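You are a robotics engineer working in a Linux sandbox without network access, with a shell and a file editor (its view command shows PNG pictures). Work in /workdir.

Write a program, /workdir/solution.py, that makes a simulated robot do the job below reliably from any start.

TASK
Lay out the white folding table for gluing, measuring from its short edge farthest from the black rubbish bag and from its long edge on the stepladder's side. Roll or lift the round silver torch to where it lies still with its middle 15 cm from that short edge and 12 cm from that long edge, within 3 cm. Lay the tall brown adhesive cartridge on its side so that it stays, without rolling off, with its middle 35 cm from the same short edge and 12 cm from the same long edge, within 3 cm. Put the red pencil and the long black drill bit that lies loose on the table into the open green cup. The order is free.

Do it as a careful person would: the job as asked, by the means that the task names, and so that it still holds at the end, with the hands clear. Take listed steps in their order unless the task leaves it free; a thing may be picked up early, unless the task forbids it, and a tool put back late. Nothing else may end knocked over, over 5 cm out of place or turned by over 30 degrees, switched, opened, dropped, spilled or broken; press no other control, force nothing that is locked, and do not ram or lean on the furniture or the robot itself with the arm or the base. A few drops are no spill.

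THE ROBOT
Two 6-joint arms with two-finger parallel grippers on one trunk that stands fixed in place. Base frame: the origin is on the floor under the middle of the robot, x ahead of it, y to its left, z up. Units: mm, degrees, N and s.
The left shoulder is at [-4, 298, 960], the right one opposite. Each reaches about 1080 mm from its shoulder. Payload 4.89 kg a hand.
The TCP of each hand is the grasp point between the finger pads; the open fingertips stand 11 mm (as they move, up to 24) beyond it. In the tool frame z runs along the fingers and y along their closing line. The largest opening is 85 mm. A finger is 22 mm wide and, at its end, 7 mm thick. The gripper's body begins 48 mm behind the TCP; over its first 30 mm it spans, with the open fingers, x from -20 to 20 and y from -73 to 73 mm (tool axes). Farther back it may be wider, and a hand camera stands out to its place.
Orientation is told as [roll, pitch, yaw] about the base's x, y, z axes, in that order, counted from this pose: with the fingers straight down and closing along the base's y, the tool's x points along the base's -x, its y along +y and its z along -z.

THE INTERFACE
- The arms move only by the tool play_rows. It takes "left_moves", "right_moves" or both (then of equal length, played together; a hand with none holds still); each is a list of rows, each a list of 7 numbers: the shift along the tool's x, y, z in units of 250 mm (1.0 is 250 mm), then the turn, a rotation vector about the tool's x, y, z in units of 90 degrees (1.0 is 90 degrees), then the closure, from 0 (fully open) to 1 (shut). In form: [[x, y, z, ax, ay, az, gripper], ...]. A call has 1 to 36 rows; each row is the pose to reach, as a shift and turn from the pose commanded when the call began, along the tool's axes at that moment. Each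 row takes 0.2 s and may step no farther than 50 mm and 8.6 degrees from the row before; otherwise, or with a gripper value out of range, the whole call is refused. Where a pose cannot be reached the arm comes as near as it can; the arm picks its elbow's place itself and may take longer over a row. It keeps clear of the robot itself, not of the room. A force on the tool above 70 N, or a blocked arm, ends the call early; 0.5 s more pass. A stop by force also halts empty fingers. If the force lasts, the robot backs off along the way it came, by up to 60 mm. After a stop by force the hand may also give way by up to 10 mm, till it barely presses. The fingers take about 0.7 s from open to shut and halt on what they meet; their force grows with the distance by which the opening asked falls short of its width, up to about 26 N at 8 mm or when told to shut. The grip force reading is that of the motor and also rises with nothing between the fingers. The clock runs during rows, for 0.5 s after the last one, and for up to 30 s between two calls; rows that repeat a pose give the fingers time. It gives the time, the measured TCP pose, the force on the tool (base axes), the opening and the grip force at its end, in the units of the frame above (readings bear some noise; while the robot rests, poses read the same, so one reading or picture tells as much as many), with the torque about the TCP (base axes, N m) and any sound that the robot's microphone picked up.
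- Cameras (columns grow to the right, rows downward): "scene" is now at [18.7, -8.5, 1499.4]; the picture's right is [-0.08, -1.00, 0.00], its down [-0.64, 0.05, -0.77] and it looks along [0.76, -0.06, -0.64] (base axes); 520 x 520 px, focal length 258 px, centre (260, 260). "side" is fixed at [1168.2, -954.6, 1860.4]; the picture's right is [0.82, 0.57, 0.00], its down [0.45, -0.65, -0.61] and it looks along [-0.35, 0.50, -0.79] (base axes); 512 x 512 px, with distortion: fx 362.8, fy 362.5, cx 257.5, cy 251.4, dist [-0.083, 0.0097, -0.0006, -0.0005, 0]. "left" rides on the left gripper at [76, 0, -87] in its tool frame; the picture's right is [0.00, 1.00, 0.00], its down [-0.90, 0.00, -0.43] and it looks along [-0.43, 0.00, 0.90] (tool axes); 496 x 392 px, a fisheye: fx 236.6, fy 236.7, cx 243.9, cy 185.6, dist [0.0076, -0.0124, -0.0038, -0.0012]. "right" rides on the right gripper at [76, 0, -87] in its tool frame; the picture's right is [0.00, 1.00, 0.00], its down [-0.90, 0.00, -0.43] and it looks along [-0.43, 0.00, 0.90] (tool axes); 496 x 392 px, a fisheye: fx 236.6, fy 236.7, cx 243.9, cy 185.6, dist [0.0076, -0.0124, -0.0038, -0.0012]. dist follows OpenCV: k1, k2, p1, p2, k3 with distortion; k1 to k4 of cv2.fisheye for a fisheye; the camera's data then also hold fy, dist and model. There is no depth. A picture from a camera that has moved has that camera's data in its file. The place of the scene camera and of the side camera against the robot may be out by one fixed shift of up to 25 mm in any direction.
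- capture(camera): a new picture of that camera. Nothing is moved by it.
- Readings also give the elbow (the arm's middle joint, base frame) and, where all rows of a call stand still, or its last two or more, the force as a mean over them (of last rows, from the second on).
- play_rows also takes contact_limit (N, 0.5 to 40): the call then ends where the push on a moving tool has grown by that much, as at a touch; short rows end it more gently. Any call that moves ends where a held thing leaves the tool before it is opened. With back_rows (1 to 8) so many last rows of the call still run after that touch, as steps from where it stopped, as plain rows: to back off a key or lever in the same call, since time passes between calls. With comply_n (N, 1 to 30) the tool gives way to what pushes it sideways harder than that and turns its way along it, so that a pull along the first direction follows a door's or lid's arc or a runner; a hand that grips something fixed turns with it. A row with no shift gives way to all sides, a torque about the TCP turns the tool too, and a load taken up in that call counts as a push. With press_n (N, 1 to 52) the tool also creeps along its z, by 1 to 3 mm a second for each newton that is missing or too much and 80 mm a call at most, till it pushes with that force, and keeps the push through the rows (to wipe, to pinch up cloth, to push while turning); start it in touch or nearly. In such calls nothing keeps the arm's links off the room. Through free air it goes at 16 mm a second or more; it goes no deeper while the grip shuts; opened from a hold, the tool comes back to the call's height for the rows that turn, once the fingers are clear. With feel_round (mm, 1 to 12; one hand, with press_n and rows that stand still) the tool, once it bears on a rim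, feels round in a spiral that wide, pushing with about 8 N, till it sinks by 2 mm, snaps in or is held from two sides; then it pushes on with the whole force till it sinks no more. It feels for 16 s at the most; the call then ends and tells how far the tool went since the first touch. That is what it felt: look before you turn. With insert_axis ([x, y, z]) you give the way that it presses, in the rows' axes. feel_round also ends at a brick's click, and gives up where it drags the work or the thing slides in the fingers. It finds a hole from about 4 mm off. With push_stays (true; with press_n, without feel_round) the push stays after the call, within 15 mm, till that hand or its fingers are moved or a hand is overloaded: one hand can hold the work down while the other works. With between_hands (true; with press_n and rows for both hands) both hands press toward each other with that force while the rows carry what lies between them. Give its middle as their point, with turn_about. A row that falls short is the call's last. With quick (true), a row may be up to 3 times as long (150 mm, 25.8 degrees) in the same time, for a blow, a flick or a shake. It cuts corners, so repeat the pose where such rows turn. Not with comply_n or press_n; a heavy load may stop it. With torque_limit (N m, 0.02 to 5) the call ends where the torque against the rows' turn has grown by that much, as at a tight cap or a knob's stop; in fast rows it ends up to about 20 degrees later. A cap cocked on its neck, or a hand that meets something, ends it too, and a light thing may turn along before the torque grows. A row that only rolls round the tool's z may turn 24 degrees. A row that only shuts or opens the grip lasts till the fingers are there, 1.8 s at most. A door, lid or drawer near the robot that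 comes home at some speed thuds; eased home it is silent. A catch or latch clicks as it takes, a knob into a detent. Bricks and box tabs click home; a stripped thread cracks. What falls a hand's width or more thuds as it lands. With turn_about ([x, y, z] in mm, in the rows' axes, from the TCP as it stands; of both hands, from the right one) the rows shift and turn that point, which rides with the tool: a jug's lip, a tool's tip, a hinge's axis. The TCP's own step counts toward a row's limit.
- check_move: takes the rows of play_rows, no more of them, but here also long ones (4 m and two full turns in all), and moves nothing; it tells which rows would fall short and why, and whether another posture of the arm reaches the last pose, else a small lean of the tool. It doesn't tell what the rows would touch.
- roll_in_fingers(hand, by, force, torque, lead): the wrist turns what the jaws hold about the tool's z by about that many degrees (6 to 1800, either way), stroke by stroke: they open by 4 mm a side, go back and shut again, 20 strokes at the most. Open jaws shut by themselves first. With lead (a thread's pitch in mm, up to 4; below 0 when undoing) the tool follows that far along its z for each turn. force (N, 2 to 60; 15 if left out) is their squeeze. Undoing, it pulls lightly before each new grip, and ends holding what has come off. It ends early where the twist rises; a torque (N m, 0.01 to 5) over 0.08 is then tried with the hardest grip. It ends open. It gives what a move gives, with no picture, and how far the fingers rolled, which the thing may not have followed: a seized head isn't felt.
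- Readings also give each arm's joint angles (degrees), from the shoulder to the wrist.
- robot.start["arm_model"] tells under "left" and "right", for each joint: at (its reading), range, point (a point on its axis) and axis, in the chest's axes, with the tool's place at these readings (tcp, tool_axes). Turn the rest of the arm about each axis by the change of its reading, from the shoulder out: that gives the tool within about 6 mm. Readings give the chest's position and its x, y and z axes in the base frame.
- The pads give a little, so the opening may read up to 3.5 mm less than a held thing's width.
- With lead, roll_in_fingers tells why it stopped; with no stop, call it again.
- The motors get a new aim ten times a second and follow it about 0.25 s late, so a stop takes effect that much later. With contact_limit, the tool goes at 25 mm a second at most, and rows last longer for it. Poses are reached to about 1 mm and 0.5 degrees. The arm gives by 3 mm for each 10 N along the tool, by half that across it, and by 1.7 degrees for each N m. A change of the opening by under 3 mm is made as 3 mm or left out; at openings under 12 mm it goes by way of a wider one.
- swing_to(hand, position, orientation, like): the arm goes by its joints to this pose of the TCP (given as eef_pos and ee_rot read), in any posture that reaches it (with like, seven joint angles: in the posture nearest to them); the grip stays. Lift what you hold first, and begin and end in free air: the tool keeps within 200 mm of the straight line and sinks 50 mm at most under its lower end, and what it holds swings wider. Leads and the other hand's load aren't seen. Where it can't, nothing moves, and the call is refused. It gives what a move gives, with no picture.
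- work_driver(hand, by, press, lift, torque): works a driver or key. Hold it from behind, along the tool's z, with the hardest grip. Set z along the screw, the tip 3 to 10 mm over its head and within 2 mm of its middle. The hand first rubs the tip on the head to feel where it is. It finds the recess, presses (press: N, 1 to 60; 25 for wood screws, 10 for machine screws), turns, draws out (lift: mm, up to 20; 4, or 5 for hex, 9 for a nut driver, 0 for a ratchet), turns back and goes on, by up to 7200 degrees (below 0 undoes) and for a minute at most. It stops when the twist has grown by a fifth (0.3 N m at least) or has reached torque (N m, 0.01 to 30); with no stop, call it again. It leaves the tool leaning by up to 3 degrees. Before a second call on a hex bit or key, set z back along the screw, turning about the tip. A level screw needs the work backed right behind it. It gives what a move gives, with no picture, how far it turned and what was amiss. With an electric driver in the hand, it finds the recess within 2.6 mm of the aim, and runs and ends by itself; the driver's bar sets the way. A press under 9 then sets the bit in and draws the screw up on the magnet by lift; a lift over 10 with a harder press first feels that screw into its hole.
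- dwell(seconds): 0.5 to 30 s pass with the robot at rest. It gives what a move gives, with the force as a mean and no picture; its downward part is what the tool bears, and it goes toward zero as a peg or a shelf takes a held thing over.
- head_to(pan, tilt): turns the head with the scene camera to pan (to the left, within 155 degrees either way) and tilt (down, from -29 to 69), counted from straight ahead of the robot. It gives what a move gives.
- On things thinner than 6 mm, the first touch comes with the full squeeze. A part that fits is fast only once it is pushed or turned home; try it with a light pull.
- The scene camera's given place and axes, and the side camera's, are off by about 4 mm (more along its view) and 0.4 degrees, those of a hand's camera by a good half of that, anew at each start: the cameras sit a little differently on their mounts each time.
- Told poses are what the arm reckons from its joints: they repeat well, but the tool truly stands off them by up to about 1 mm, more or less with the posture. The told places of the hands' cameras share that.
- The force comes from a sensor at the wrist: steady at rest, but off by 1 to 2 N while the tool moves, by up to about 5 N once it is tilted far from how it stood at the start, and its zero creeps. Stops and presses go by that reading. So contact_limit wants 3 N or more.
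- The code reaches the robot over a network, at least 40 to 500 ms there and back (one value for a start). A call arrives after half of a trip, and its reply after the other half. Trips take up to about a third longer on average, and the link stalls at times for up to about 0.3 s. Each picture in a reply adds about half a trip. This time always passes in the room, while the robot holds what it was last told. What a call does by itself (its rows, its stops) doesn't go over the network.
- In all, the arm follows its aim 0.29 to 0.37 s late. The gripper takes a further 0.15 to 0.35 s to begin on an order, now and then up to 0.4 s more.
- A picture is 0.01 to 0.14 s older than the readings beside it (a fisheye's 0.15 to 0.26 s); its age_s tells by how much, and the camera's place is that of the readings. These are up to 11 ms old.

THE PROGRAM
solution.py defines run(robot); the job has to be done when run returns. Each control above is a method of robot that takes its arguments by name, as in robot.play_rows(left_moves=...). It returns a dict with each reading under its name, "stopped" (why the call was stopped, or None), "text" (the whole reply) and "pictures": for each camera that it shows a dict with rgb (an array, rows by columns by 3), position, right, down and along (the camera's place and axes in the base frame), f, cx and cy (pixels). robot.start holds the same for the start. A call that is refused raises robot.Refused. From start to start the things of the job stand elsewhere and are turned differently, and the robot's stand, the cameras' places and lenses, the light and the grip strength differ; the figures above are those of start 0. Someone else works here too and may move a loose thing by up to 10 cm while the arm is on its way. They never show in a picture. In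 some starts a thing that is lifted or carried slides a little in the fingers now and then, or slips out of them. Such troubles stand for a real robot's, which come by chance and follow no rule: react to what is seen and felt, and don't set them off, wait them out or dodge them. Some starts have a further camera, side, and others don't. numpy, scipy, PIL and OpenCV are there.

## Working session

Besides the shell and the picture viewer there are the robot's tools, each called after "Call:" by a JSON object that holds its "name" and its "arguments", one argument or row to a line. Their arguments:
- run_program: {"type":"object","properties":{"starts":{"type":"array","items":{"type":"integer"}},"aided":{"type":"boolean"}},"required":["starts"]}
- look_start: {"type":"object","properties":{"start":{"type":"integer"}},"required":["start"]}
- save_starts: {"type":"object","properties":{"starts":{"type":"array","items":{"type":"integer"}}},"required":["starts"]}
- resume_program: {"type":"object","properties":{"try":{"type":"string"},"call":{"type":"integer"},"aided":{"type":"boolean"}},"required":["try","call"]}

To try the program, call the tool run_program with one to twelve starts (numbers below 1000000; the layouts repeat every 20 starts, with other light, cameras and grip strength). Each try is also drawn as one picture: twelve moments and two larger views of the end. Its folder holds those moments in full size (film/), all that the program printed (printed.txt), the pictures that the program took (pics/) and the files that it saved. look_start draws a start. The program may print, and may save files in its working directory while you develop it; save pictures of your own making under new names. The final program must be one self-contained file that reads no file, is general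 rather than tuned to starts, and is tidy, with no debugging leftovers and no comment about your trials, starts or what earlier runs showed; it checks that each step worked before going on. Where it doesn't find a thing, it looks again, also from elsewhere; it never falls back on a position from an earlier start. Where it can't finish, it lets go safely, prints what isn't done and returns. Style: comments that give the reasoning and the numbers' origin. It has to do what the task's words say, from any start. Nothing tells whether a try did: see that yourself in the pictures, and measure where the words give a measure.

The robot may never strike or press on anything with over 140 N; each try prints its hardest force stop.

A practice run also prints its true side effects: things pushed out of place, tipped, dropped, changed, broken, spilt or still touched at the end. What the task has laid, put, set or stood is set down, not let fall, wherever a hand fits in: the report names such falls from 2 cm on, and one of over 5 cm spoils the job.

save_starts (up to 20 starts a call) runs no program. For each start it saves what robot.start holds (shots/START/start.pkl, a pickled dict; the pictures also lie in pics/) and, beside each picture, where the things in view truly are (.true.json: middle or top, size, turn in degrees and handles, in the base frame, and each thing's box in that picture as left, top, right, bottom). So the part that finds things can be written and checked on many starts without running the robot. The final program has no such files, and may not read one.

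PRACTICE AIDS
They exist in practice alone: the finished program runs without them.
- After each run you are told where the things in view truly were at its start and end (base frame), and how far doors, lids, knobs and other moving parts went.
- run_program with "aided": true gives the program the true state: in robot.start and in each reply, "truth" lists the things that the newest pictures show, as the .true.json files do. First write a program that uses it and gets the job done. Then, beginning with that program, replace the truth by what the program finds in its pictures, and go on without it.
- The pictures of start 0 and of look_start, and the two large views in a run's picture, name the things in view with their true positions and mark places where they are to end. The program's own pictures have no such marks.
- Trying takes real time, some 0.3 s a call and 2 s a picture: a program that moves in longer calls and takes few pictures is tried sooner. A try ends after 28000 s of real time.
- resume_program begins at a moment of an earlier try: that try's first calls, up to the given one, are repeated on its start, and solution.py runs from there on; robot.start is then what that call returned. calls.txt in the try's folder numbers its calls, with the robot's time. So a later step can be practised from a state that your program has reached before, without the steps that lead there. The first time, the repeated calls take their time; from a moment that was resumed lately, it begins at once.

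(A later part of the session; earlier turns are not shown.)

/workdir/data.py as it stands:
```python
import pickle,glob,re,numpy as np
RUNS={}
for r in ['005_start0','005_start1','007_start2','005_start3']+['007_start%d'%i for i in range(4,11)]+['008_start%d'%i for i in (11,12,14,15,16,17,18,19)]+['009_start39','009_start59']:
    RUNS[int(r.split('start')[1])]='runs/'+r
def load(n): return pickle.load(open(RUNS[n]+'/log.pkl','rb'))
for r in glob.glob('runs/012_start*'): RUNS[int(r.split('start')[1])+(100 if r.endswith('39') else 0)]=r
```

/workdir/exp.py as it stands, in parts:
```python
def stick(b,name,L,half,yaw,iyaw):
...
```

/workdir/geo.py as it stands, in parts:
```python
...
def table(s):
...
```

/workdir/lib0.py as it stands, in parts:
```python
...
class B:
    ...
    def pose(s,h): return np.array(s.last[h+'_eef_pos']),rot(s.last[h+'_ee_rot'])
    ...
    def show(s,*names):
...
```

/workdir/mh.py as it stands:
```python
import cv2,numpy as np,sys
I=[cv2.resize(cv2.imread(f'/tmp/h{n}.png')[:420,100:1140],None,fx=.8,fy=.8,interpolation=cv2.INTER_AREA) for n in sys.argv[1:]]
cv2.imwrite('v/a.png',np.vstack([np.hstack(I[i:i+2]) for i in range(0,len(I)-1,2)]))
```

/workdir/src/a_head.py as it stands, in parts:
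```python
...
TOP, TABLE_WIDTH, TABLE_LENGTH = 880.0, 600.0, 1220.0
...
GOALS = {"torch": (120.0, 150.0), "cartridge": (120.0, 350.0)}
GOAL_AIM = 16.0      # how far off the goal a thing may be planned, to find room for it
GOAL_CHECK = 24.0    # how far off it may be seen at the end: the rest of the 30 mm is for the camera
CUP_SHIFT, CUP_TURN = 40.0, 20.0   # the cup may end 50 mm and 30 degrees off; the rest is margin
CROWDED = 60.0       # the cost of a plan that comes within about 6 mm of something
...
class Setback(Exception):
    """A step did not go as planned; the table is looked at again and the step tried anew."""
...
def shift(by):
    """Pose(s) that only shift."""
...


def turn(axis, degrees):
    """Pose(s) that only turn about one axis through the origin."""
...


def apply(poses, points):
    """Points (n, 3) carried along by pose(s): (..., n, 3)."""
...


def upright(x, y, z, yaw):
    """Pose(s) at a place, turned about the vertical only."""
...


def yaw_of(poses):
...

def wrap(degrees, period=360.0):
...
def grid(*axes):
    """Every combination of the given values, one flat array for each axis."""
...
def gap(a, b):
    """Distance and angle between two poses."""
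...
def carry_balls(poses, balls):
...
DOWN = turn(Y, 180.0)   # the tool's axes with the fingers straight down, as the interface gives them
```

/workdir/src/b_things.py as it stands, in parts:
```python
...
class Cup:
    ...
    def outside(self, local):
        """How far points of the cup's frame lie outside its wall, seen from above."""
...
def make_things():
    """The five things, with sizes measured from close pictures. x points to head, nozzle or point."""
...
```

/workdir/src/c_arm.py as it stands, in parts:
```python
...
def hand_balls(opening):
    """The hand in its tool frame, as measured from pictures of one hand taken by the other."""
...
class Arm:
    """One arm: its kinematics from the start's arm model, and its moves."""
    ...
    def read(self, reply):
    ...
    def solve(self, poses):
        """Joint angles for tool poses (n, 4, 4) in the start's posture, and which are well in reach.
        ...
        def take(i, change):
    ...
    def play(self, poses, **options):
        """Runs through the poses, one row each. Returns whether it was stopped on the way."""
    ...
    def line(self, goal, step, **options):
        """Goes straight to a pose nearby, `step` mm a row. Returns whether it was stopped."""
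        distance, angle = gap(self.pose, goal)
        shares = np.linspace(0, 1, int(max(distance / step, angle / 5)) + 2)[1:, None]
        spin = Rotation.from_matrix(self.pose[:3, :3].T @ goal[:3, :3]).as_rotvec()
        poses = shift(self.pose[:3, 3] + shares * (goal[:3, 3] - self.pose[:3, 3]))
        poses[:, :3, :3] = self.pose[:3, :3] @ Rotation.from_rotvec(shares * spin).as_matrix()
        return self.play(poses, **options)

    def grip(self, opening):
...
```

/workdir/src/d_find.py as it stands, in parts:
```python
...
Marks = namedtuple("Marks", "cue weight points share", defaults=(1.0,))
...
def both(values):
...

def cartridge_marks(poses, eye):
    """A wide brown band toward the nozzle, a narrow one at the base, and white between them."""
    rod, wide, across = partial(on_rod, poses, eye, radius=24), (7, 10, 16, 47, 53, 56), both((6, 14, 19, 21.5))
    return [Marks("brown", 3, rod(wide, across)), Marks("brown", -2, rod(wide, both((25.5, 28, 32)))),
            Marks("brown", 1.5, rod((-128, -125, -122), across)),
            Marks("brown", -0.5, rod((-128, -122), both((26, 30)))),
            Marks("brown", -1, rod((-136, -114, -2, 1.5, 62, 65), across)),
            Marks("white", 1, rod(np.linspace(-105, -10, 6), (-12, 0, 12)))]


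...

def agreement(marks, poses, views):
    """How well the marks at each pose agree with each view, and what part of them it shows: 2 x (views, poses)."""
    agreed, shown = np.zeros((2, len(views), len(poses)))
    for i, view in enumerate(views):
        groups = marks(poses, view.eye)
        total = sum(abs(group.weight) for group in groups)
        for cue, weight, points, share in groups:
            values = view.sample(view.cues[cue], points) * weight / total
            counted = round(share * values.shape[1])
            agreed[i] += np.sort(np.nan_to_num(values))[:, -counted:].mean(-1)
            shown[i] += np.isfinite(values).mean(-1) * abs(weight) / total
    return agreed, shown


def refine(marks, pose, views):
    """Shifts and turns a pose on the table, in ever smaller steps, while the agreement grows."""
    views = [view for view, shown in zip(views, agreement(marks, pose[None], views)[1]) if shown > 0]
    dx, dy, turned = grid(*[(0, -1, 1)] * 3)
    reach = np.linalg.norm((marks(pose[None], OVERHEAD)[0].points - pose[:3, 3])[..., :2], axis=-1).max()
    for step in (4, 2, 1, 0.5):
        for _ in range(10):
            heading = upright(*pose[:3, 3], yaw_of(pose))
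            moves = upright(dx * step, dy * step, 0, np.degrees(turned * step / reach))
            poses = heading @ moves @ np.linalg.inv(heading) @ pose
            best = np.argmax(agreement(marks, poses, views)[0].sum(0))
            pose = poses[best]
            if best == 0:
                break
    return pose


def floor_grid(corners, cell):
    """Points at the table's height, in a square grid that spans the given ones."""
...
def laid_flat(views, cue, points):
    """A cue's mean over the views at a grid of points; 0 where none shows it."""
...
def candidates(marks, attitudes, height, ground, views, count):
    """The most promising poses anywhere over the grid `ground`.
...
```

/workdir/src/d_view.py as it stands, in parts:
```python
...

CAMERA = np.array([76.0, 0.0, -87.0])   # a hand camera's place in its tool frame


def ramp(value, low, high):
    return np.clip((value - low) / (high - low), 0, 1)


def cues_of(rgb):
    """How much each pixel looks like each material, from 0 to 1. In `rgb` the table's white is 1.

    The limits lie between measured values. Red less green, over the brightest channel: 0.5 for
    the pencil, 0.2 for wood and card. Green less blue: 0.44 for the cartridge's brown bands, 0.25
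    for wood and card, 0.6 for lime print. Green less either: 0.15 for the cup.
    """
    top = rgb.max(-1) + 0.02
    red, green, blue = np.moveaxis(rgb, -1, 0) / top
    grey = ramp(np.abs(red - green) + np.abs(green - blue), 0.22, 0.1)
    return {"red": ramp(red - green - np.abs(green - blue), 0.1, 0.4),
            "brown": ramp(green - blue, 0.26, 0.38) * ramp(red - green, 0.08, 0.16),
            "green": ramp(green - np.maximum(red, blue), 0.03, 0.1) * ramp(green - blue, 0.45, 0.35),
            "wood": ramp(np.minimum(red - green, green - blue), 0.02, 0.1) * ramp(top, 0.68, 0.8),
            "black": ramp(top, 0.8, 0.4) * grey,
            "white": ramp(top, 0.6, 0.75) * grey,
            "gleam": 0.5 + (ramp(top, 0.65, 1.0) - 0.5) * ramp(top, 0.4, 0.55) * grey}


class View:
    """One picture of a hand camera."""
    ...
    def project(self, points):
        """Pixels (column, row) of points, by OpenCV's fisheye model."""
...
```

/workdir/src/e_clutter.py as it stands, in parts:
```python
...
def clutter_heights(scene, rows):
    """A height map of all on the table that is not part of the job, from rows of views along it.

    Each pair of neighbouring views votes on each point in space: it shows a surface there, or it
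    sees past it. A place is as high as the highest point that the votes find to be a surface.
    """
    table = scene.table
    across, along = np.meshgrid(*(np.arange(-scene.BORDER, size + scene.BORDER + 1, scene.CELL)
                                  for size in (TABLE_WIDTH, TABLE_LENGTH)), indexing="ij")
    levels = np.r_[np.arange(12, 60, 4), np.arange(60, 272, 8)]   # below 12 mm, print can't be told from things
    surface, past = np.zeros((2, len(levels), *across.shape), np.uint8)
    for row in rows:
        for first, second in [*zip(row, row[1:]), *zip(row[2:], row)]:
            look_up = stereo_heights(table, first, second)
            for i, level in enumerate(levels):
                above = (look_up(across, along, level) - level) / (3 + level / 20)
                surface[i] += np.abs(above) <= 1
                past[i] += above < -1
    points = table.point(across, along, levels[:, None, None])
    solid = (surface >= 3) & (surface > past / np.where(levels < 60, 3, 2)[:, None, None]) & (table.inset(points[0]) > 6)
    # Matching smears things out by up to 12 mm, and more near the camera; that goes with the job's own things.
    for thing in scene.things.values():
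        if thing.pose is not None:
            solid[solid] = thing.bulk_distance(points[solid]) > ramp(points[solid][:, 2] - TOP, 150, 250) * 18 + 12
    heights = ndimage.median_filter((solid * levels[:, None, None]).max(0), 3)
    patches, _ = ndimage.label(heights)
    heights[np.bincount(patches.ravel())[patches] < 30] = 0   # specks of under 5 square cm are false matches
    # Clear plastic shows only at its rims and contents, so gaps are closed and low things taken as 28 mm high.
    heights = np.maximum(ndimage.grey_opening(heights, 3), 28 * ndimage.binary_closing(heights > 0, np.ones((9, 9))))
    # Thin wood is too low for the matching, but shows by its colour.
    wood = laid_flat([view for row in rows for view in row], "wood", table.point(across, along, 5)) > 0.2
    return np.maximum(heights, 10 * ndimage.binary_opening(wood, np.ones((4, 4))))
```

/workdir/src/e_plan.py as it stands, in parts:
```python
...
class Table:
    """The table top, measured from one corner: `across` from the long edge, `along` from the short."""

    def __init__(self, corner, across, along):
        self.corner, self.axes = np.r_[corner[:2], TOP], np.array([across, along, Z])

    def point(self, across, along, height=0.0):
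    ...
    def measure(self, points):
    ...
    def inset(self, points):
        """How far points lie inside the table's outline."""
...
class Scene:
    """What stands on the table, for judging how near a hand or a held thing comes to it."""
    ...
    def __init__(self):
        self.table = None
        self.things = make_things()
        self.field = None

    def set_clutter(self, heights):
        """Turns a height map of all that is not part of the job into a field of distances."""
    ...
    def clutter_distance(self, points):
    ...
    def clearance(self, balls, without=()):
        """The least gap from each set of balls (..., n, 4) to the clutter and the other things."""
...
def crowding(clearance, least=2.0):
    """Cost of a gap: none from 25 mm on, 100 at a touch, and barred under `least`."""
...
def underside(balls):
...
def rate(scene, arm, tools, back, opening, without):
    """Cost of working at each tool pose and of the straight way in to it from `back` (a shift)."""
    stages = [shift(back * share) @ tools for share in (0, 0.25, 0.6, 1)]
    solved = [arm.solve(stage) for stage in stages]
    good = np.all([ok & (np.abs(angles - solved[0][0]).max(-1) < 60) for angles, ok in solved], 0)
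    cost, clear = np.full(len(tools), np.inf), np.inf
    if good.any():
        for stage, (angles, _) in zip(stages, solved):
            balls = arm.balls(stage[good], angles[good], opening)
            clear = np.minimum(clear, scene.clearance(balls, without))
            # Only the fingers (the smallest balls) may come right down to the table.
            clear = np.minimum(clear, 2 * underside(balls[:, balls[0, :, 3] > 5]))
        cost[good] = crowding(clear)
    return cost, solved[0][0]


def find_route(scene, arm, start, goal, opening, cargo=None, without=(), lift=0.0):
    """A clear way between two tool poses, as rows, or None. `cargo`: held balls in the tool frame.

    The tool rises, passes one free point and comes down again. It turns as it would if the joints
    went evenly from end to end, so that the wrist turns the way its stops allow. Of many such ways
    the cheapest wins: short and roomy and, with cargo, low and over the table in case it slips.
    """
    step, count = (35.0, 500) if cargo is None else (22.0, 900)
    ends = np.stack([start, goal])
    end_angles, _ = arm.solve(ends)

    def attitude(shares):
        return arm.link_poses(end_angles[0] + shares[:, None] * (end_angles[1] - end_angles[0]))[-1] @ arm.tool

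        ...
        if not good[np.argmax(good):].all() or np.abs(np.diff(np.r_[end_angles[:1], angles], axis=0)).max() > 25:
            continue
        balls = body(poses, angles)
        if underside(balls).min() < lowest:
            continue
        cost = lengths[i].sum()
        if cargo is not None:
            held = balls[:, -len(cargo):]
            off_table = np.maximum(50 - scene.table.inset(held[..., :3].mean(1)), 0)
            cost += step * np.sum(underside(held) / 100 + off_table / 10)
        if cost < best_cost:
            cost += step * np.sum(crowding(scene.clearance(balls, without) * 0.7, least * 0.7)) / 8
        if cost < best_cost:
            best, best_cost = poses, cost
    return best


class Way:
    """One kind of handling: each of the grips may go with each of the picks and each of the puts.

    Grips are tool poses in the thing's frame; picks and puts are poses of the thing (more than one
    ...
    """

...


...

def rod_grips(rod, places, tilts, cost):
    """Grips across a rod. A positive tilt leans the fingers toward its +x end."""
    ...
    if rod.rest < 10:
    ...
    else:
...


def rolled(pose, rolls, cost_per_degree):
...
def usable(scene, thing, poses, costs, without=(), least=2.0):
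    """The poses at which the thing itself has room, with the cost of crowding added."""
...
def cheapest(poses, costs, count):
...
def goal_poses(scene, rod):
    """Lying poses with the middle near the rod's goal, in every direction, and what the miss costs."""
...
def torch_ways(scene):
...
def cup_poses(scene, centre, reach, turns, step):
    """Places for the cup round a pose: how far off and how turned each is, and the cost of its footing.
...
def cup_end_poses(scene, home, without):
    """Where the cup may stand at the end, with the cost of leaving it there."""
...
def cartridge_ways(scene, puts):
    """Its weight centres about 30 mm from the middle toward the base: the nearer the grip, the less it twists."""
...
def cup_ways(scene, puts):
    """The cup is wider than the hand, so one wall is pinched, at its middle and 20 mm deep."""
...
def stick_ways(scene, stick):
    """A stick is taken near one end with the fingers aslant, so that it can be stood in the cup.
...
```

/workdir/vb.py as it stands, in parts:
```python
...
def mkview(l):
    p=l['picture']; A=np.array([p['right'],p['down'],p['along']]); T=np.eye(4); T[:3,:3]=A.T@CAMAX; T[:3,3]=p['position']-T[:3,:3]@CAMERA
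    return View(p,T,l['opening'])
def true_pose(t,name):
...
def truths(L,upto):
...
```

```bash
cd /workdir; python - <<'E'
s=open('src/e_clutter.py').read()
i=s.index("    heights = ndimage.median_filter((solid")
s=s[:i]+'''    heights = ndimage.median_filter((solid * levels[:, None, None]).max(0), 3)
    # Thin wood is too low for the matching, but shows by its colour.
    wood = laid_flat([view for row in rows for view in row], "wood", table.point(across, along, 5)) > 0.2
    wood = ndimage.binary_opening(wood, np.ones((4, 4)))
    heights[ndimage.binary_dilation(wood, iterations=4) & (heights <= 20)] = 0
    # Clear plastic shows only at its rims and contents, so gaps of up to 36 mm are closed and low things
    # taken as 28 mm high. What is low and under 24 mm wide even then is a false match along a shadow.
    patches, _ = ndimage.label(heights)
    heights[np.bincount(patches.ravel())[patches] < 30] = 0
    low = ndimage.binary_opening(ndimage.binary_closing(heights > 0, np.ones((9, 9))), np.ones((6, 6)))
    return np.maximum.reduce([ndimage.grey_opening(heights * (low | (heights > 40)), 3), 28 * low, 10 * wood])


'''
open('src/e_clutter.py','w').write(s)
E
(python st4.py 20 24 29 &  python st4.py 33 34 139; wait) >/dev/null; python mh.py 20 24 29 33 34 139; sed -n 5,14p runs/009_start19/log.txt | cut -c1-200; ls runs/010_start19 runs/011_start19; grep -n "moved\|HANDLE\|left the tool\|SLID\|not done\|no clear" runs/01[01]_start19/log.txt | cut -c1-150 | head -20
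```

```text
  plan bit right cost 27 grip [-57.  -0.  21.] [ 0.79  0.   -0.62] cam 0.79 toolz [ 0.19  0.76 -0.62] put [102. 473.  64.] [-0.36 -0.25 -0.9 ] toolz [ 0.17  0.12 -0.98] 3.9s
   #5 12.5 left 8r [429.7, 482.2, 1230.6] [0.1, -0.6, 0.3] F [-0.5, 0.5, 0.6] o 85.2  
   #6 20.5 right 26r [569.3, -534.9, 995.6] [0.1, 51.7, -103.7] F [-0.4, -0.1, 1.1] o 27.9  
   #7 capture right pic 2
   #8 22.1 right 2r [568.3, -534.7, 976.4] [0.1, 52.2, -103.8] F [0.4, 0.3, 0.9] o 27.9  
   #9 25.9 right 5r [568.6, -535.2, 904.7] [0.0, 51.9, -104.2] F [0.2, 0.6, 1.1] o 27.9 5 
   #10 27.8 right 3r [568.6, -535.2, 904.7] [0.0, 51.9, -104.2] F [-0.1, 0.6, 1.2] o 7.5  
  HANDLE bit
   #11 32.8 right 2r [568.3, -534.9, 947.0] [0.0, 51.9, -104.2] F [0.7, 0.1, 0.6] o 0.0  ['stopped in row 2 (right hand): the held thing left the tool; the commanded pose is now the measured one']
      moved twist drill bit [582.0, -480.0, 884.0] -> [581.0, -487.0, 884.0] 76.0 0
runs/010_start19:
calls.txt
film
film.png
log.pkl
log.txt
pics
printed.txt
solution.py

runs/011_start19:
calls.txt
film
film.png
log.pkl
log.txt
pics
printed.txt
solution.py
runs/010_start19/log.txt:6:IN pencil -30 0 no clear way to handle the pencil
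runs/010_start19/log.txt:14:  HANDLE pencil
runs/010_start19/log.txt:17:      moved carpenter pencil [634.0, -111.0, 883.0] -> [633.0, -111.0, 893.0] -13.0 0
runs/010_start19/log.txt:19:      moved carpenter pencil [633.0, -111.0, 893.0] -> [633.0, -111.0, 904.0] -13.0 0
runs/010_start19/log.txt:21:      moved carpenter pencil [633.0, -111.0, 904.0] -> [634.0, -111.0, 914.0] -13.0 0
runs/010_start19/log.txt:23:      moved carpenter pencil [634.0, -111.0, 914.0] -> [633.0, -111.0, 928.0] -13.0 0
runs/010_start19/log.txt:25:      moved carpenter pencil [633.0, -111.0, 928.0] -> [634.0, -111.0, 944.0] -13.0 0
runs/010_start19/log.txt:27:      moved carpenter pencil [634.0, -111.0, 944.0] -> [633.0, -111.0, 963.0] -13.0 0
runs/010_start19/log.txt:29:      moved carpenter pencil [633.0, -111.0, 963.0] -> [634.0, -111.0, 984.0] -13.0 0
runs/010_start19/log.txt:38:      moved carpenter pencil [634.0, -111.0, 984.0] -> [634.0, -111.0, 954.0] -13.0 0
runs/010_start19/log.txt:40:      moved carpenter pencil [634.0, -111.0, 954.0] -> [633.0, -111.0, 923.0] -13.0 0
runs/010_start19/log.txt:42:      moved carpenter pencil [633.0, -111.0, 923.0] -> [633.0, -111.0, 894.0] -13.0 0
runs/010_start19/log.txt:44:      moved carpenter pencil [633.0, -111.0, 894.0] -> [633.0, -110.0, 884.0] -13.0 0
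runs/010_start19/log.txt:54:  HANDLE pencil
runs/010_start19/log.txt:57:      moved carpenter pencil [633.0, -110.0, 884.0] -> [633.0, -110.0, 893.0] -13.0 0
runs/010_start19/log.txt:59:      moved carpenter pencil [633.0, -110.0, 893.0] -> [633.0, -111.0, 904.0] -13.0 0
runs/010_start19/log.txt:61:      moved carpenter pencil [633.0, -111.0, 904.0] -> [633.0, -110.0, 913.0] -13.0 0
runs/010_start19/log.txt:63:      moved carpenter pencil [633.0, -110.0, 913.0] -> [634.0, -110.0, 929.0] -13.0 0
runs/010_start19/log.txt:65:      moved carpenter pencil [634.0, -110.0, 929.0] -> [633.0, -110.0, 944.0] -13.0 0
runs/010_start19/log.txt:67:      moved carpenter pencil [633.0, -110.0, 944.0] -> [633.0, -110.0, 963.0] -13.0 0
```

View /workdir/v/a.png

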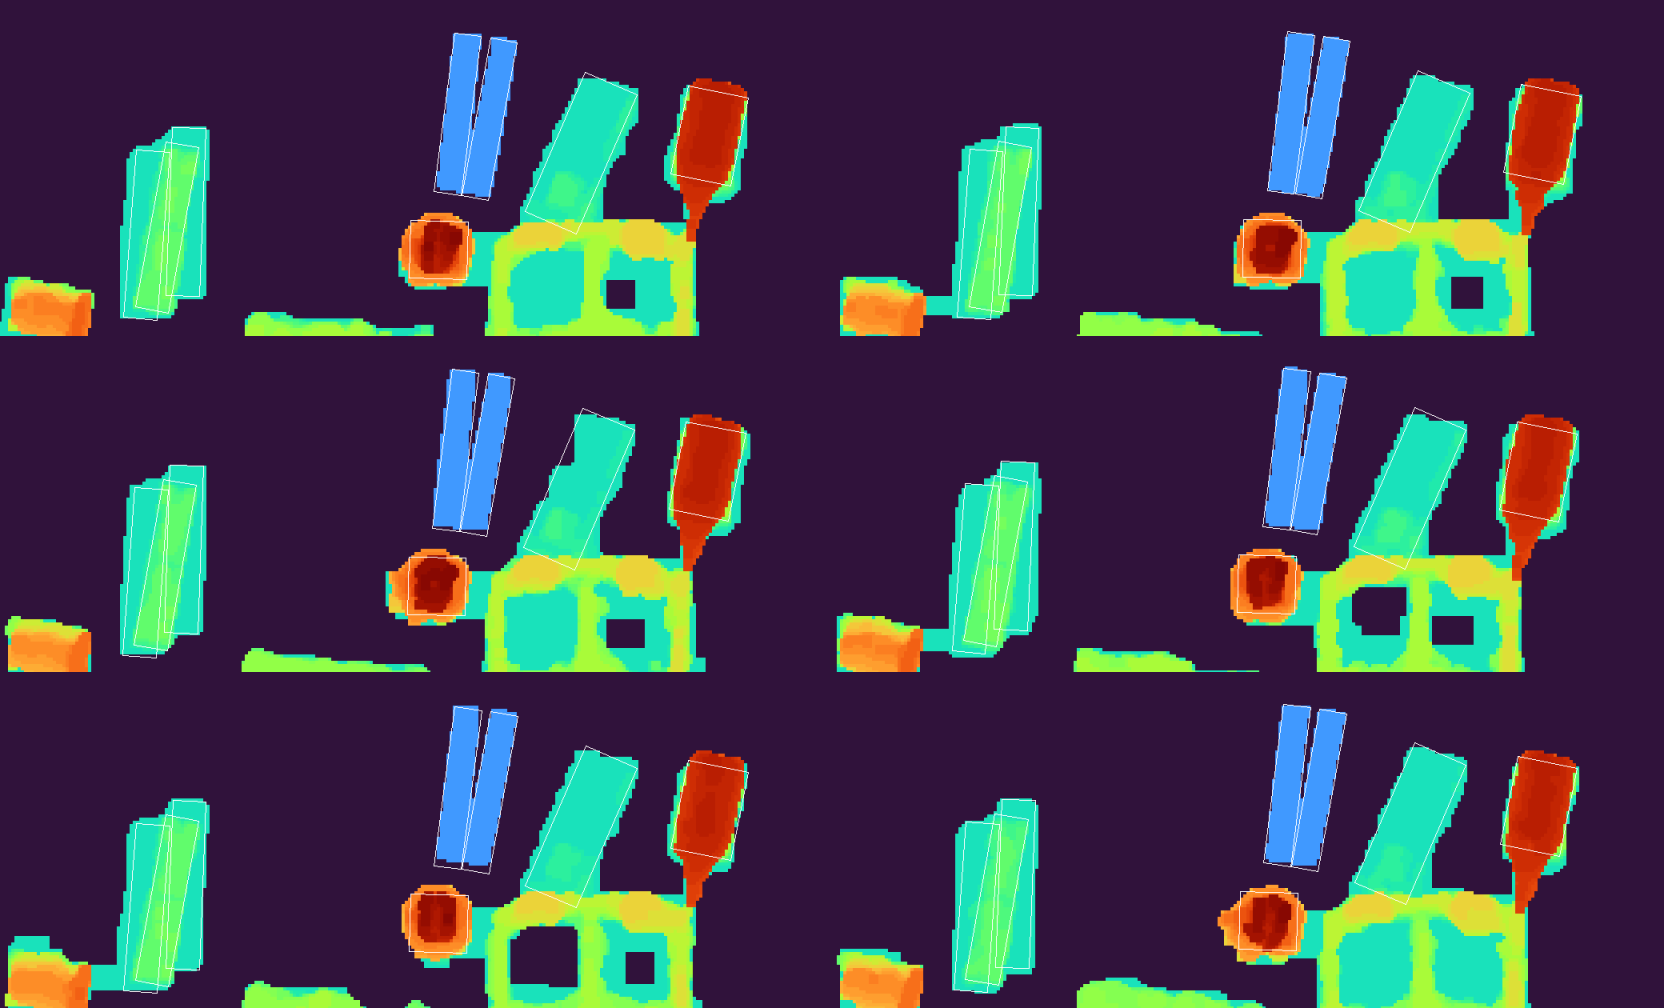

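```bash
cd /workdir; cat > ic.py <<'E'
from vb import *
tiles=[]
for n in [0,1,2,3,4,5,6,7,8,9,10,11,12,14,15,16,17,18]:
    L=load(n)
    for tag in ('inspect bit','inspect pencil'):
        i=[i for i,l in enumerate(L) if l['tag']==tag]
        if not i: continue
        i=i[-1]; v=mkview(L[i]); c=truths(L,i)['cup']['centre']
        p=v.project(np.array([[c[0],c[1],TOP+60.]]))[0].astype(int)
        im=cv2.getRectSubPix(L[i]['picture']['rgb'],(170,170),(float(p[0]),float(p[1])))
        tiles.append(im[...,::-1])
tiles=tiles[:36]
while len(tiles)%9: tiles.append(tiles[0]*0)
cv2.imwrite('v/a.png',np.vstack([np.hstack(tiles[i:i+9]) for i in range(0,len(tiles),9)]))
E
python ic.py
```

```text
(no output)
```

View /workdir/v/a.png

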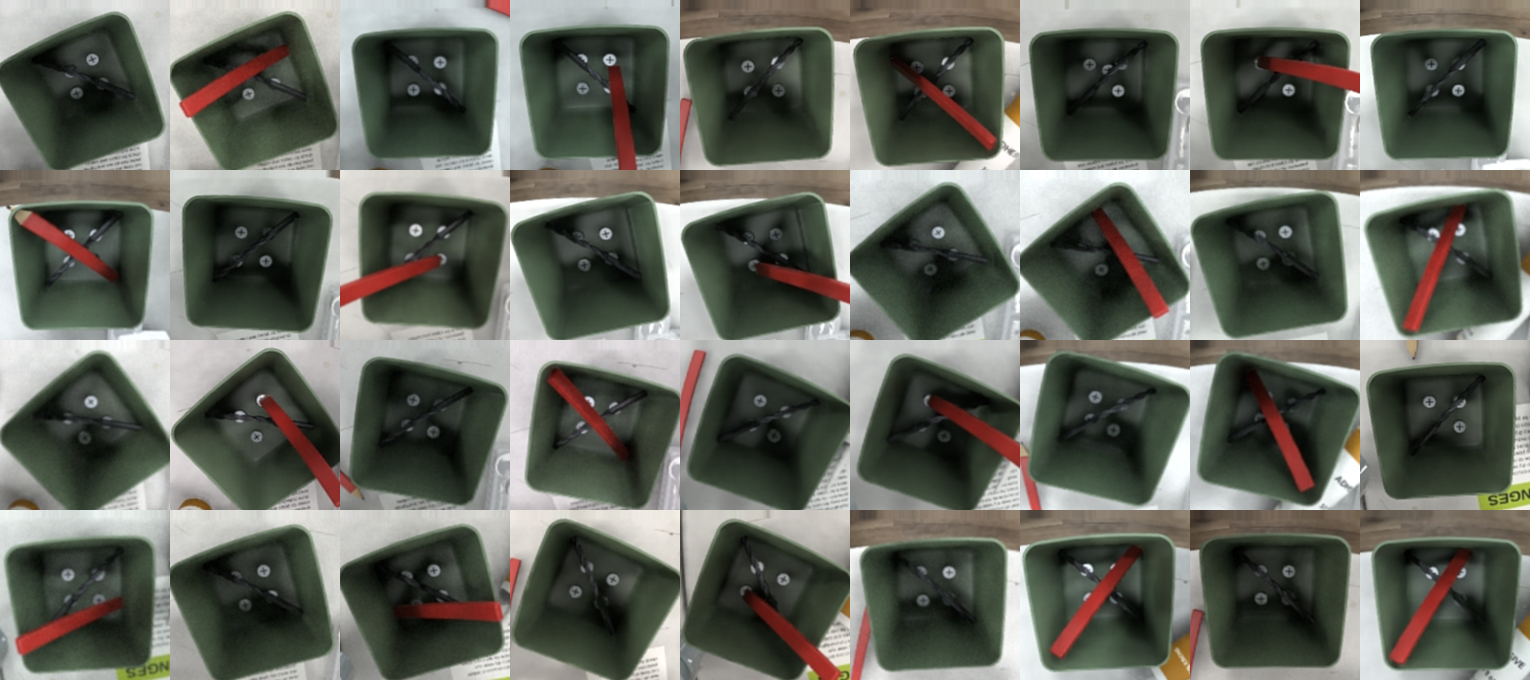

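```bash
cd /workdir; cat > ic2.py <<'E'
from vb import *
def leaning_poses(cup, stick):
    x, y, heading, down = grid(*[np.linspace(-38, 38, 9)] * 2, np.arange(2.5, 360, 5), (0, 1))
    foot, way = np.stack([x, y], -1), turn(Z, heading)[:, :2, 0]
    run = ((cup.rim - 7 - foot * np.sign(way)) / np.abs(way)).min(-1)
    length = stick.ends[1] - stick.ends[0]
    rise = np.minimum(cup.height - 8, np.sqrt(np.maximum(length ** 2 - run ** 2, 0)))
    poses = (cup.pose @ upright(x, y, cup.floor + 4, heading) @ turn(Y, -np.degrees(np.arctan2(rise, run)))
             @ turn(Z, 180 * down) @ shift(-np.take(stick.ends, down)[:, None] * X))
    return poses[run > 35]
def sunk_marks(poses, eye):
    rod, body = partial(on_rod, poses, eye), np.linspace(-52, 52, 20)
    return [Marks("streak", 1, rod(body, (-1.5, 1.5))), Marks("streak", -1, rod(body, both((7.5, 10))))]
def add(v):
    g=np.nan_to_num(v.rgb[...,1],nan=1); cl=cv2.morphologyEx(g,cv2.MORPH_CLOSE,cv2.getStructuringElement(cv2.MORPH_ELLIPSE,(11,11)))
    v.cues['streak']=(2*ramp(1-g/(cl+.01),.08,.35)-1).astype(np.float32); return v
for n in [0,1,2,3,4,5,6,7,8,9,10,11,12,14,15,16,17,18]:
    L=load(n); out=[]
    th=make_things()
    rows=[i for i,l in enumerate(L) if l['tag']=='row1']
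    c0=np.array(truths(L,rows[-1])['cup']['centre']); near=min(rows,key=lambda i:np.linalg.norm(np.subtract(L[i]['picture']['position'],c0)))
    for tag,i in [('empty',near)]+[(t[8:],[i for i,l in enumerate(L) if l['tag']==t][-1]) for t in ('inspect bit','inspect pencil')]:
        v=add(mkview(L[i])); T=truths(L,i); th['cup'].pose=refine(cup_marks,true_pose(T['cup'],'cup'),[v]); s=tag+':'
        for name,m in (('bit',sunk_marks),('pencil',pencil_marks)):
            P=leaning_poses(th['cup'],th[name]); a,sh=agreement(m,P,[v]); k=np.argmax(a[0]); s+=' %.2f'%a[0,k]
            if tag==name: s+='(%.0f)'%np.linalg.norm(apply(P[k],np.array([[(th[name].ends[0]+th[name].ends[1])/2*0,0,0]]))[0]-T[name]['centre'])
        out.append(s)
    print(n,*out,sep=' | ')
E
time python ic2.py
```

```text
0 | empty: 0.41 0.13 | bit: 0.69(50) 0.15 | pencil: 0.58 0.77(2)
1 | empty: 0.53 0.07 | bit: 0.64(55) 0.05 | pencil: 0.61 0.90(4)
2 | empty: 0.35 0.18 | bit: 0.54(55) 0.15 | pencil: 0.70 0.62(23)
3 | empty: 0.71 0.01 | bit: 0.56(9) 0.01 | pencil: 0.57 0.79(3)
4 | empty: 0.36 0.19 | bit: 0.62(54) 0.01 | pencil: 0.60 0.61(9)
5 | empty: 0.69 0.18 | bit: 0.58(50) 0.01 | pencil: 0.62 0.81(5)
6 | empty: 0.34 0.19 | bit: 0.69(48) 0.01 | pencil: 0.69 0.77(5)
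7 | empty: 0.52 0.01 | bit: 0.58(54) 0.07 | pencil: 0.62 0.71(7)
8 | empty: 0.61 0.18 | bit: 0.58(57) 0.15 | pencil: 0.48 0.77(2)
9 | empty: 0.52 0.05 | bit: 0.64(47) 0.13 | pencil: 0.69 0.76(3)
10 | empty: 0.55 0.19 | bit: 0.64(65) 0.14 | pencil: 0.56 0.66(9)
11 | empty: 0.90 0.15 | bit: 0.68(56) 0.14 | pencil: 0.64 0.80(2)
12 | empty: 0.32 0.18 | bit: 0.67(58) 0.13 | pencil: 0.72 0.74(9)
14 | empty: 0.26 0.14 | bit: 0.65(10) 0.07 | pencil: 0.42 0.66(6)
15 | empty: 0.89 0.13 | bit: 0.64(57) 0.15 | pencil: 0.56 0.77(3)
16 | empty: 0.40 0.18 | bit: 0.48(58) 0.15 | pencil: 0.46 0.72(5)
17 | empty: 0.48 0.18 | bit: 0.46(49) 0.14 | pencil: 0.57 0.69(8)
18 | empty: 0.33 0.17 | bit: 0.64(44) 0.15 | pencil: 0.66 0.82(2)
real	0m14.810s
user	0m13.991s
sys	0m0.840s
```

```bash
cd /workdir; cat > ic3.py <<'E'
from vb import *
exec(open('ic2.py').read().split('for n in')[0].split('import *')[1])
def diag(cup):
    heading,skew,side,z,tilt=grid((45,135),(-6,-3,0,3,6),(-6,-3,0,3,6),(12,22,32),(-20,0,20))
    return cup.pose@upright(0,0,z,heading+skew)@shift(side[:,None]*Y)@turn(Y,tilt)
for n in [0,1,2,3,4,5,6,7,8,9,10,11,12,14,15,16,17,18,20,24,29,33,34,139]:
    L=load(n); out=[]
    th=make_things()
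    rows=[i for i,l in enumerate(L) if l['tag']=='row1']
    c0=np.array(truths(L,rows[-1])['cup']['centre']); near=min(rows,key=lambda i:np.linalg.norm(np.subtract(L[i]['picture']['position'],c0)))
    for tag,i in [('empty',near)]+[(t[8:],[i for i,l in enumerate(L) if l['tag']==t][-1]) for t in ('inspect bit','inspect pencil') if n<20]:
        v=add(mkview(L[i])); T=truths(L,i); th['cup'].pose=refine(cup_marks,true_pose(T['cup'],'cup'),[v]); s=tag+':'
        P=diag(th['cup']); a,sh=agreement(sunk_marks,P,[v]); k=np.argmax(a[0]); s+=' %.2f'%a[0,k]
        if tag=='empty': s+=' off %.0f'%np.linalg.norm((v.eye-c0)[:2])
        out.append(s)
    print(n,*out,sep=' | ')
E
time python ic3.py
```

```text
0 | empty: 0.10 off 139 | bit: 0.51 | pencil: 0.52
1 | empty: 0.13 off 150 | bit: 0.36 | pencil: 0.46
2 | empty: 0.04 off 43 | bit: 0.43 | pencil: 0.45
3 | empty: 0.08 off 58 | bit: 0.57 | pencil: 0.49
4 | empty: 0.07 off 59 | bit: 0.57 | pencil: 0.42
5 | empty: 0.20 off 107 | bit: 0.51 | pencil: 0.44
6 | empty: 0.09 off 73 | bit: 0.48 | pencil: 0.47
7 | empty: 0.08 off 77 | bit: 0.59 | pencil: 0.39
8 | empty: 0.09 off 128 | bit: 0.47 | pencil: 0.36
9 | empty: 0.06 off 47 | bit: 0.58 | pencil: 0.51
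10 | empty: 0.09 off 28 | bit: 0.52 | pencil: 0.48
11 | empty: 0.23 off 139 | bit: 0.67 | pencil: 0.48
12 | empty: 0.06 off 130 | bit: 0.50 | pencil: 0.47
14 | empty: 0.09 off 35 | bit: 0.64 | pencil: 0.47
15 | empty: 0.14 off 116 | bit: 0.41 | pencil: 0.38
16 | empty: 0.10 off 31 | bit: 0.43 | pencil: 0.39
17 | empty: 0.03 off 52 | bit: 0.31 | pencil: 0.47
18 | empty: 0.08 off 147 | bit: 0.46 | pencil: 0.54
20 | empty: 0.08 off 87
24 | empty: 0.06 off 36
29 | empty: 0.05 off 52
33 | empty: 0.05 off 44
34 | empty: 0.10 off 36
139 | empty: 0.06 off 36
real	0m4.159s
user	0m3.908s
sys	0m0.188s
```

```bash
cd /workdir; cat > bag.py <<'E'
from vb import *
for n in [20,24,29,33,34,139]:
    L=load(n); R=[mkview(L[i]) for i in (0,1)]; V0=[mkview(l) for l in L if l['tag']=='row0']
    c=candidates(table_marks,upright(0,0,TOP,np.arange(-20,21,2)),0,floor_grid([(300,-1200),(1500,1200)],8),R,1)[0]
    p=refine(table_marks,c,R); out=[]
    for V in (R,V0):
      for v in V: v.cues['dark']=ramp(v.rgb.max(-1),.2,.1)
      for side in (1,-1):
        x,y=np.meshgrid(np.arange(-300,301,10),side*np.arange(650,1050,10),indexing='ij')
        P=apply(p,np.stack([x,y,0*x-100],-1))
        out.append('%.2f'%laid_flat(V,'dark',P).mean())
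        out.append('(%.2f)'%laid_flat(V,'black',P).mean())
    a,s=agreement(table_marks,p[None],R)
    print(n,out,(a.sum()/s.sum()).round(2),s.ravel().round(2),p[:2,3].round(),geo.table(n%20))
E
python bag.py
```

```text
20 ['0.00', '(-0.85)', '0.27', '(0.47)', '0.00', '(-0.94)', '0.22', '(0.08)'] 0.69 [0.51 0.8 ] [ 873. -202.] (894.0, -200.0)
24 ['0.00', '(-0.88)', '0.29', '(0.51)', '0.00', '(-0.93)', '0.22', '(0.16)'] 0.72 [0.48 0.77] [ 829. -200.] (844.0, -200.0)
29 ['0.00', '(-0.87)', '0.18', '(0.47)', '0.00', '(-0.94)', '0.19', '(0.12)'] 0.83 [0.56 0.71] [872. -96.] (894.0, -100.0)
33 ['0.00', '(-0.83)', '0.25', '(0.51)', '0.00', '(-0.93)', '0.21', '(0.14)'] 0.79 [0.53 0.7 ] [ 874. -147.] (894, -150)
34 ['0.00', '(-0.82)', '0.29', '(0.50)', '0.00', '(-0.91)', '0.21', '(0.11)'] 0.74 [0.51 0.67] [ 825. -143.] (844, -150)
139 ['0.00', '(-0.84)', '0.31', '(0.51)', '0.00', '(-0.93)', '0.21', '(0.12)'] 0.74 [0.51 0.67] [ 828. -148.] (844.0, -150.0)
```

```bash
cd /workdir; df -h . | tail -1; cp -r src src_v1; python - <<'E'
import re
def sub(f,a,b,n=1):
    s=open('src/'+f).read(); assert a in s,(f,a); open('src/'+f,'w').write(s.replace(a,b,n))
sub('a_head.py','GOAL_CHECK = 24.0 ','GOAL_CHECK = 22.0 ')
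# ---- views
sub('d_view.py','''CAMERA = np.array([76.0, 0.0, -87.0])   # a hand camera's place in its tool frame

''','''CAMERA = np.array([76.0, 0.0, -87.0])   # a hand camera's place in its tool frame


def view_pose(eye, pitch, yaw=0.0):
    """The tool pose that puts the camera at `eye`, with the fingers down and tipped forward by `pitch`."""
    attitude = turn(Z, yaw) @ turn(Y, -pitch) @ DOWN
    return shift(eye - attitude[:3, :3] @ CAMERA) @ attitude

''')
sub('d_view.py','''    grey = ramp(np.abs(red - green) + np.abs(green - blue), 0.22, 0.1)
''','''    grey = ramp(np.abs(red - green) + np.abs(green - blue), 0.22, 0.1)
    around = cv2.morphologyEx(np.nan_to_num(rgb[..., 1], nan=1), cv2.MORPH_CLOSE,
                              cv2.getStructuringElement(cv2.MORPH_ELLIPSE, (11, 11)))
''')
sub('d_view.py','''            "white": ramp(top''','''            "streak": ramp(1 - rgb[..., 1] / (around + 0.01), 0.08, 0.35),   # thin, and darker than round it
            "white": ramp(top''')
# ---- finding
sub('d_find.py','''def cartridge_marks(''','''def sunk_bit_marks(poses, eye):
    """In the cup's shade all is black, and the bit is only a darker streak."""
    rod, body = partial(on_rod, poses, eye), np.linspace(-52, 52, 20)
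    return [Marks("streak", 1, rod(body, (-1.5, 1.5))), Marks("streak", -1, rod(body, both((7.5, 10))))]


def cartridge_marks(''')
sub('d_find.py','''def agreement(marks''','''# Each thing's marks, and the agreement that counts as seeing it: under the least that was measured
# for the thing itself, and over the most for anything else on the table.
LOOKS = {"torch": (torch_marks, 0.5), "cartridge": (cartridge_marks, 0.33), "pencil": (pencil_marks, 0.5),
         "bit": (bit_marks, 0.5), "cup": (cup_marks, 0.38)}


def agreement(marks''')
sub('d_find.py','''    dx, dy, turned = grid(*[(0, -1, 1)] * 3)
''','''    dx, dy, turned = grid((0, -1, 1), (0, -1, 1), (0,) if pose[2, 0] > 0.99 else (0, -1, 1))   # a standing rod is round
''')
open('src/d_find.py','a').write('''def resting_attitudes(thing):
    """The sets of attitudes in which a thing may rest on the table, each with the height of its best marks."""
    if isinstance(thing, Cup):
        return [(upright(0, 0, TOP, np.arange(0, 90, 8)), thing.height)]
    sets = [(upright(0, 0, TOP + thing.rest, np.arange(0, 360, 5)), 1.55 * thing.rest)]
    if thing.name == "cartridge":
        sets.append(((shift(Z * (TOP - thing.ends[0])) @ turn(Y, -90))[None], 176))
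    return sets


def locate(thing, views, corners, leniency=1.0):
    """Where the views show a thing on the part of the table that `corners` span, or None."""
    (marks, least), poses = LOOKS[thing.name], []
    for attitudes, height in resting_attitudes(thing):
        found = candidates(marks, attitudes, height, floor_grid(corners, 3), views, 4)
        poses += found + [pose @ turn(Z, 180) for pose in found[:2] if thing.name in ("torch", "pencil")]
    poses = np.array([refine(marks, pose, views) for pose in poses])
    quality = np.sort(agreement(marks, poses, views)[0], 0)[-3:].mean(0)   # it may be hidden in the other views
    return poses[np.argmax(quality)] if quality.max() > least * leniency else None


def recheck(thing, views):
    """A thing's pose as the views show it near the one noted, or None if it is not there.

    Views that show under a third of its marks can't tell, and under three quarters only confirm.
    """
    marks, least = LOOKS[thing.name]
    poses = np.stack([thing.pose, refine(marks, thing.pose, views)])
    agreed, shown = agreement(marks, poses, views)
    telling = shown[:, 0] > 1 / 3
    if telling.any() and (agreed[telling, 1] / shown[telling].max(1)).max() < least:
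        return None
    return poses[int(shown.min(1).max() > 0.75 or telling.any() and gap(*poses)[0] > 20)]


def leaning_poses(cup, stick):
    """A stick with either end anywhere on the cup's floor, or on the screws there, leaning on the wall or rim."""
    x, y, z, heading, end = grid(*[np.linspace(-38, 38, 9)] * 2, (8, 28), np.arange(2.5, 360, 5), (0, 1))
    way = turn(Z, heading)[:, :2, 0]
    run = ((cup.rim - 7 - np.stack([x, y], -1) * np.sign(way)) / np.abs(way)).min(-1)
    rise = np.minimum(cup.height - z, np.sqrt(np.maximum(np.ptp(stick.ends) ** 2 - run ** 2, 0)))
    poses = (cup.pose @ upright(x, y, z, heading) @ turn(Y, -np.degrees(np.arctan2(rise, run)))
             @ turn(Z, 180 * end) @ shift(-np.take(stick.ends, end)[:, None] * X))
    return poses[run > 35]


def locate_in_cup(stick, cup, views):
    """Where the views show a stick inside the cup, or None. The limits lie between a full and an empty cup's."""
    if stick.name == "pencil":
        marks, poses, least = pencil_marks, leaning_poses(cup, stick), 0.4
    else:   # the bit is just short enough to slide down and lie from corner to corner
        heading, skew, aside, z, tilt = grid((45, 135), *[np.arange(-6, 7, 3)] * 2, (12, 22, 32), (-20, 0, 20))
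        poses = cup.pose @ upright(0, 0, z, heading + skew) @ shift(aside[:, None] * Y) @ turn(Y, tilt)
        marks, least = sunk_bit_marks, 0.25
    views = sorted(views, key=lambda view: np.linalg.norm(view.eye - cup.pose[:3, 3]))[:3 if stick.name == "pencil" else 1]
    quality = agreement(marks, poses, views)[0].mean(0)
    return poses[np.argmax(quality)] if quality.max() > least else None


def locate_table(views):
    """The pose of the table top's middle, with x pointing away from the robot, or None."""
    ground = floor_grid([(300, -1200), (1500, 1200)], 8)   # all that the arms can reach
    pose = candidates(table_marks, upright(0, 0, TOP, np.arange(-20, 21, 2)), 0, ground, views, 1)[0]
    pose = refine(table_marks, pose, views)
    agreed, shown = agreement(table_marks, pose[None], views)
    return pose if agreed.sum() > 0.4 * max(shown.sum(), 1) else None


def end_away_from_bag(pose, views):
    """1 if it is the table's left end that is farther from the rubbish bag, -1 if the right."""
    def blackness(end):
        across, along = np.meshgrid(np.arange(-300, 300, 10), end * (TABLE_LENGTH / 2 + np.arange(40, 440, 10)))
        return laid_flat(views, "black", apply(pose, np.stack([across, along, np.full(along.shape, -100)], -1))).mean()
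    return min((1, -1), key=blackness)


''')
# ---- arm
sub('c_arm.py','''        shares = np.linspace(0, 1, int(max(distance / step, angle / 5)) + 2)[1:, None]
''','''        # The last row is repeated, so that the lagging arm is at rest for a picture.
        shares = np.r_[np.linspace(0, 1, int(max(distance / step, angle / 5)) + 2)[1:], 1][:, None]
''')
# ---- planning
sub('e_plan.py','''    def __init__(self, corner, across, along):
        self.corner, self.axes = np.r_[corner[:2], TOP], np.array([across, along, Z])
''','''    def __init__(self, middle, end):
        """The corner is at the left (1) or right (-1) end of the edge that faces the robot and the stepladder."""
        self.corner = apply(middle, np.array([[-TABLE_WIDTH / 2, end * TABLE_LENGTH / 2, 0]]))[0]
        self.axes = np.array([middle[:3, 0], -end * middle[:3, 1], Z])
''')
sub('e_plan.py','''        self.field = None

    def set_clutter''','''        self.mishaps = []   # tool poses at which something went wrong
        self.across, self.along = np.meshgrid(*(np.arange(-self.BORDER, size + self.BORDER + 1, self.CELL)
                                                for size in (TABLE_WIDTH, TABLE_LENGTH)), indexing="ij")
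        # Till it has been surveyed, the whole table counts as piled as high as the standing cartridge.
        self.set_clutter(np.full(self.across.shape, 288))

    def set_clutter''')
sub('e_clutter.py','''    table = scene.table
    across, along = np.meshgrid(*(np.arange(-scene.BORDER, size + scene.BORDER + 1, scene.CELL)
                                  for size in (TABLE_WIDTH, TABLE_LENGTH)), indexing="ij")
''','''    table, across, along = scene.table, scene.across, scene.along
''')
sub('e_plan.py','''        cost[good] = crowding(clear)
''','''        cost[good] = crowding(clear)
    for mishap in scene.mishaps:   # anything within about 20 mm and 20 degrees of it is a last resort
        cost += 100 * np.exp(-np.sum(((tools - mishap) * (2, 2, 2, 0.05)) ** 2, (-1, -2)))
''')
sub('e_plan.py','''    the cheapest wins: short and roomy and, with cargo, low and over the table in case it slips.''','''    the cheapest wins: short and roomy and, with cargo, low and over bare table in case it slips.''')
sub('e_plan.py','''            off_table = np.maximum(50 - scene.table.inset(held[..., :3].mean(1)), 0)
            cost += step * np.sum(underside(held) / 100 + off_table / 10)
''','''            below = held[..., :3].mean(1) * (1, 1, 0) + Z * TOP
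            off_table = np.maximum(50 - scene.table.inset(below), 0)
            cost += step * np.sum(underside(held) / 100 + off_table / 10 + ramp(scene.clutter_distance(below), 25, 0))
''')
s=open('src/e_plan.py').read()
i=s.index('class Way:'); j=s.index('def rod_grips')
s=s[:i]+'''# One kind of handling: each of the grips may go with each of the picks and each of the puts. Grips are
# tool poses in the thing's frame; picks and puts are poses of the thing (more than one pick where it is
# round); each comes with a cost. `drop` is the length of the last, straight way down, and `spare` the
# room between each finger and the thing on the way in, for the camera's error.
Way = namedtuple("Way", "grips picks puts drop spare", defaults=(10,))

# One hand's grip on a thing: the tool's pose as it takes it, the shift back from there to where the
# straight way in begins, and the thing's pose when it is set down.
Plan = namedtuple("Plan", "cost arm grip tool back put drop opening")


def cost_of(plan):
    return np.inf if plan is None else plan.cost


def release_opening(thing):
    return thing.thickness + 12


def cargo_of(thing, grip):
    return carry_balls(np.linalg.inv(grip), thing.balls)


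def carry_route(scene, thing, plan, start, riders=()):
    return find_route(scene, plan.arm, start, shift(Z * plan.drop) @ plan.put @ plan.grip, thing.thickness,
                      cargo_of(thing, plan.grip), (thing, *riders), lift=min(plan.drop, 20))


def plan_handling(scene, arms, thing, ways, without=(), riders=()):
    """The cheapest grip, pick and put that has a clear route, or None.

    Things in `without` are thought away; `riders` are in the way of the grip, but then travel along.
    """
    plans = []
    for way, arm in itertools.product(ways, arms):
        (grips, grip_costs), (picks, pick_costs), (puts, put_costs) = way.grips, way.picks, way.puts
        if not len(puts):
            continue
        tools, opening = (picks[None] @ grips[:, None]).reshape(-1, 4, 4), thing.thickness + 2 * way.spare
        # A standing rod is met along the fingers; all else from above.
        back = -100 * tools[:, :3, 2] if picks[0][2, 0] > 0.9 else np.tile(90 * Z, (len(tools), 1))
        costs, angles = rate(scene, arm, tools, back, opening, (thing, *without))
        costs = costs.reshape(len(grips), -1) + grip_costs[:, None] + pick_costs
        for g in np.argsort(costs.min(1))[:14]:
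            if np.isfinite(costs[g].min()):
                i = g * len(picks) + np.argmin(costs[g])
                total, put_angles = rate(scene, arm, puts @ grips[g], Z * max(way.drop, 70), release_opening(thing),
                                         (thing, *without, *riders))
                total += costs[g].min() + put_costs + np.abs(put_angles - angles[i]).max(-1) / 15
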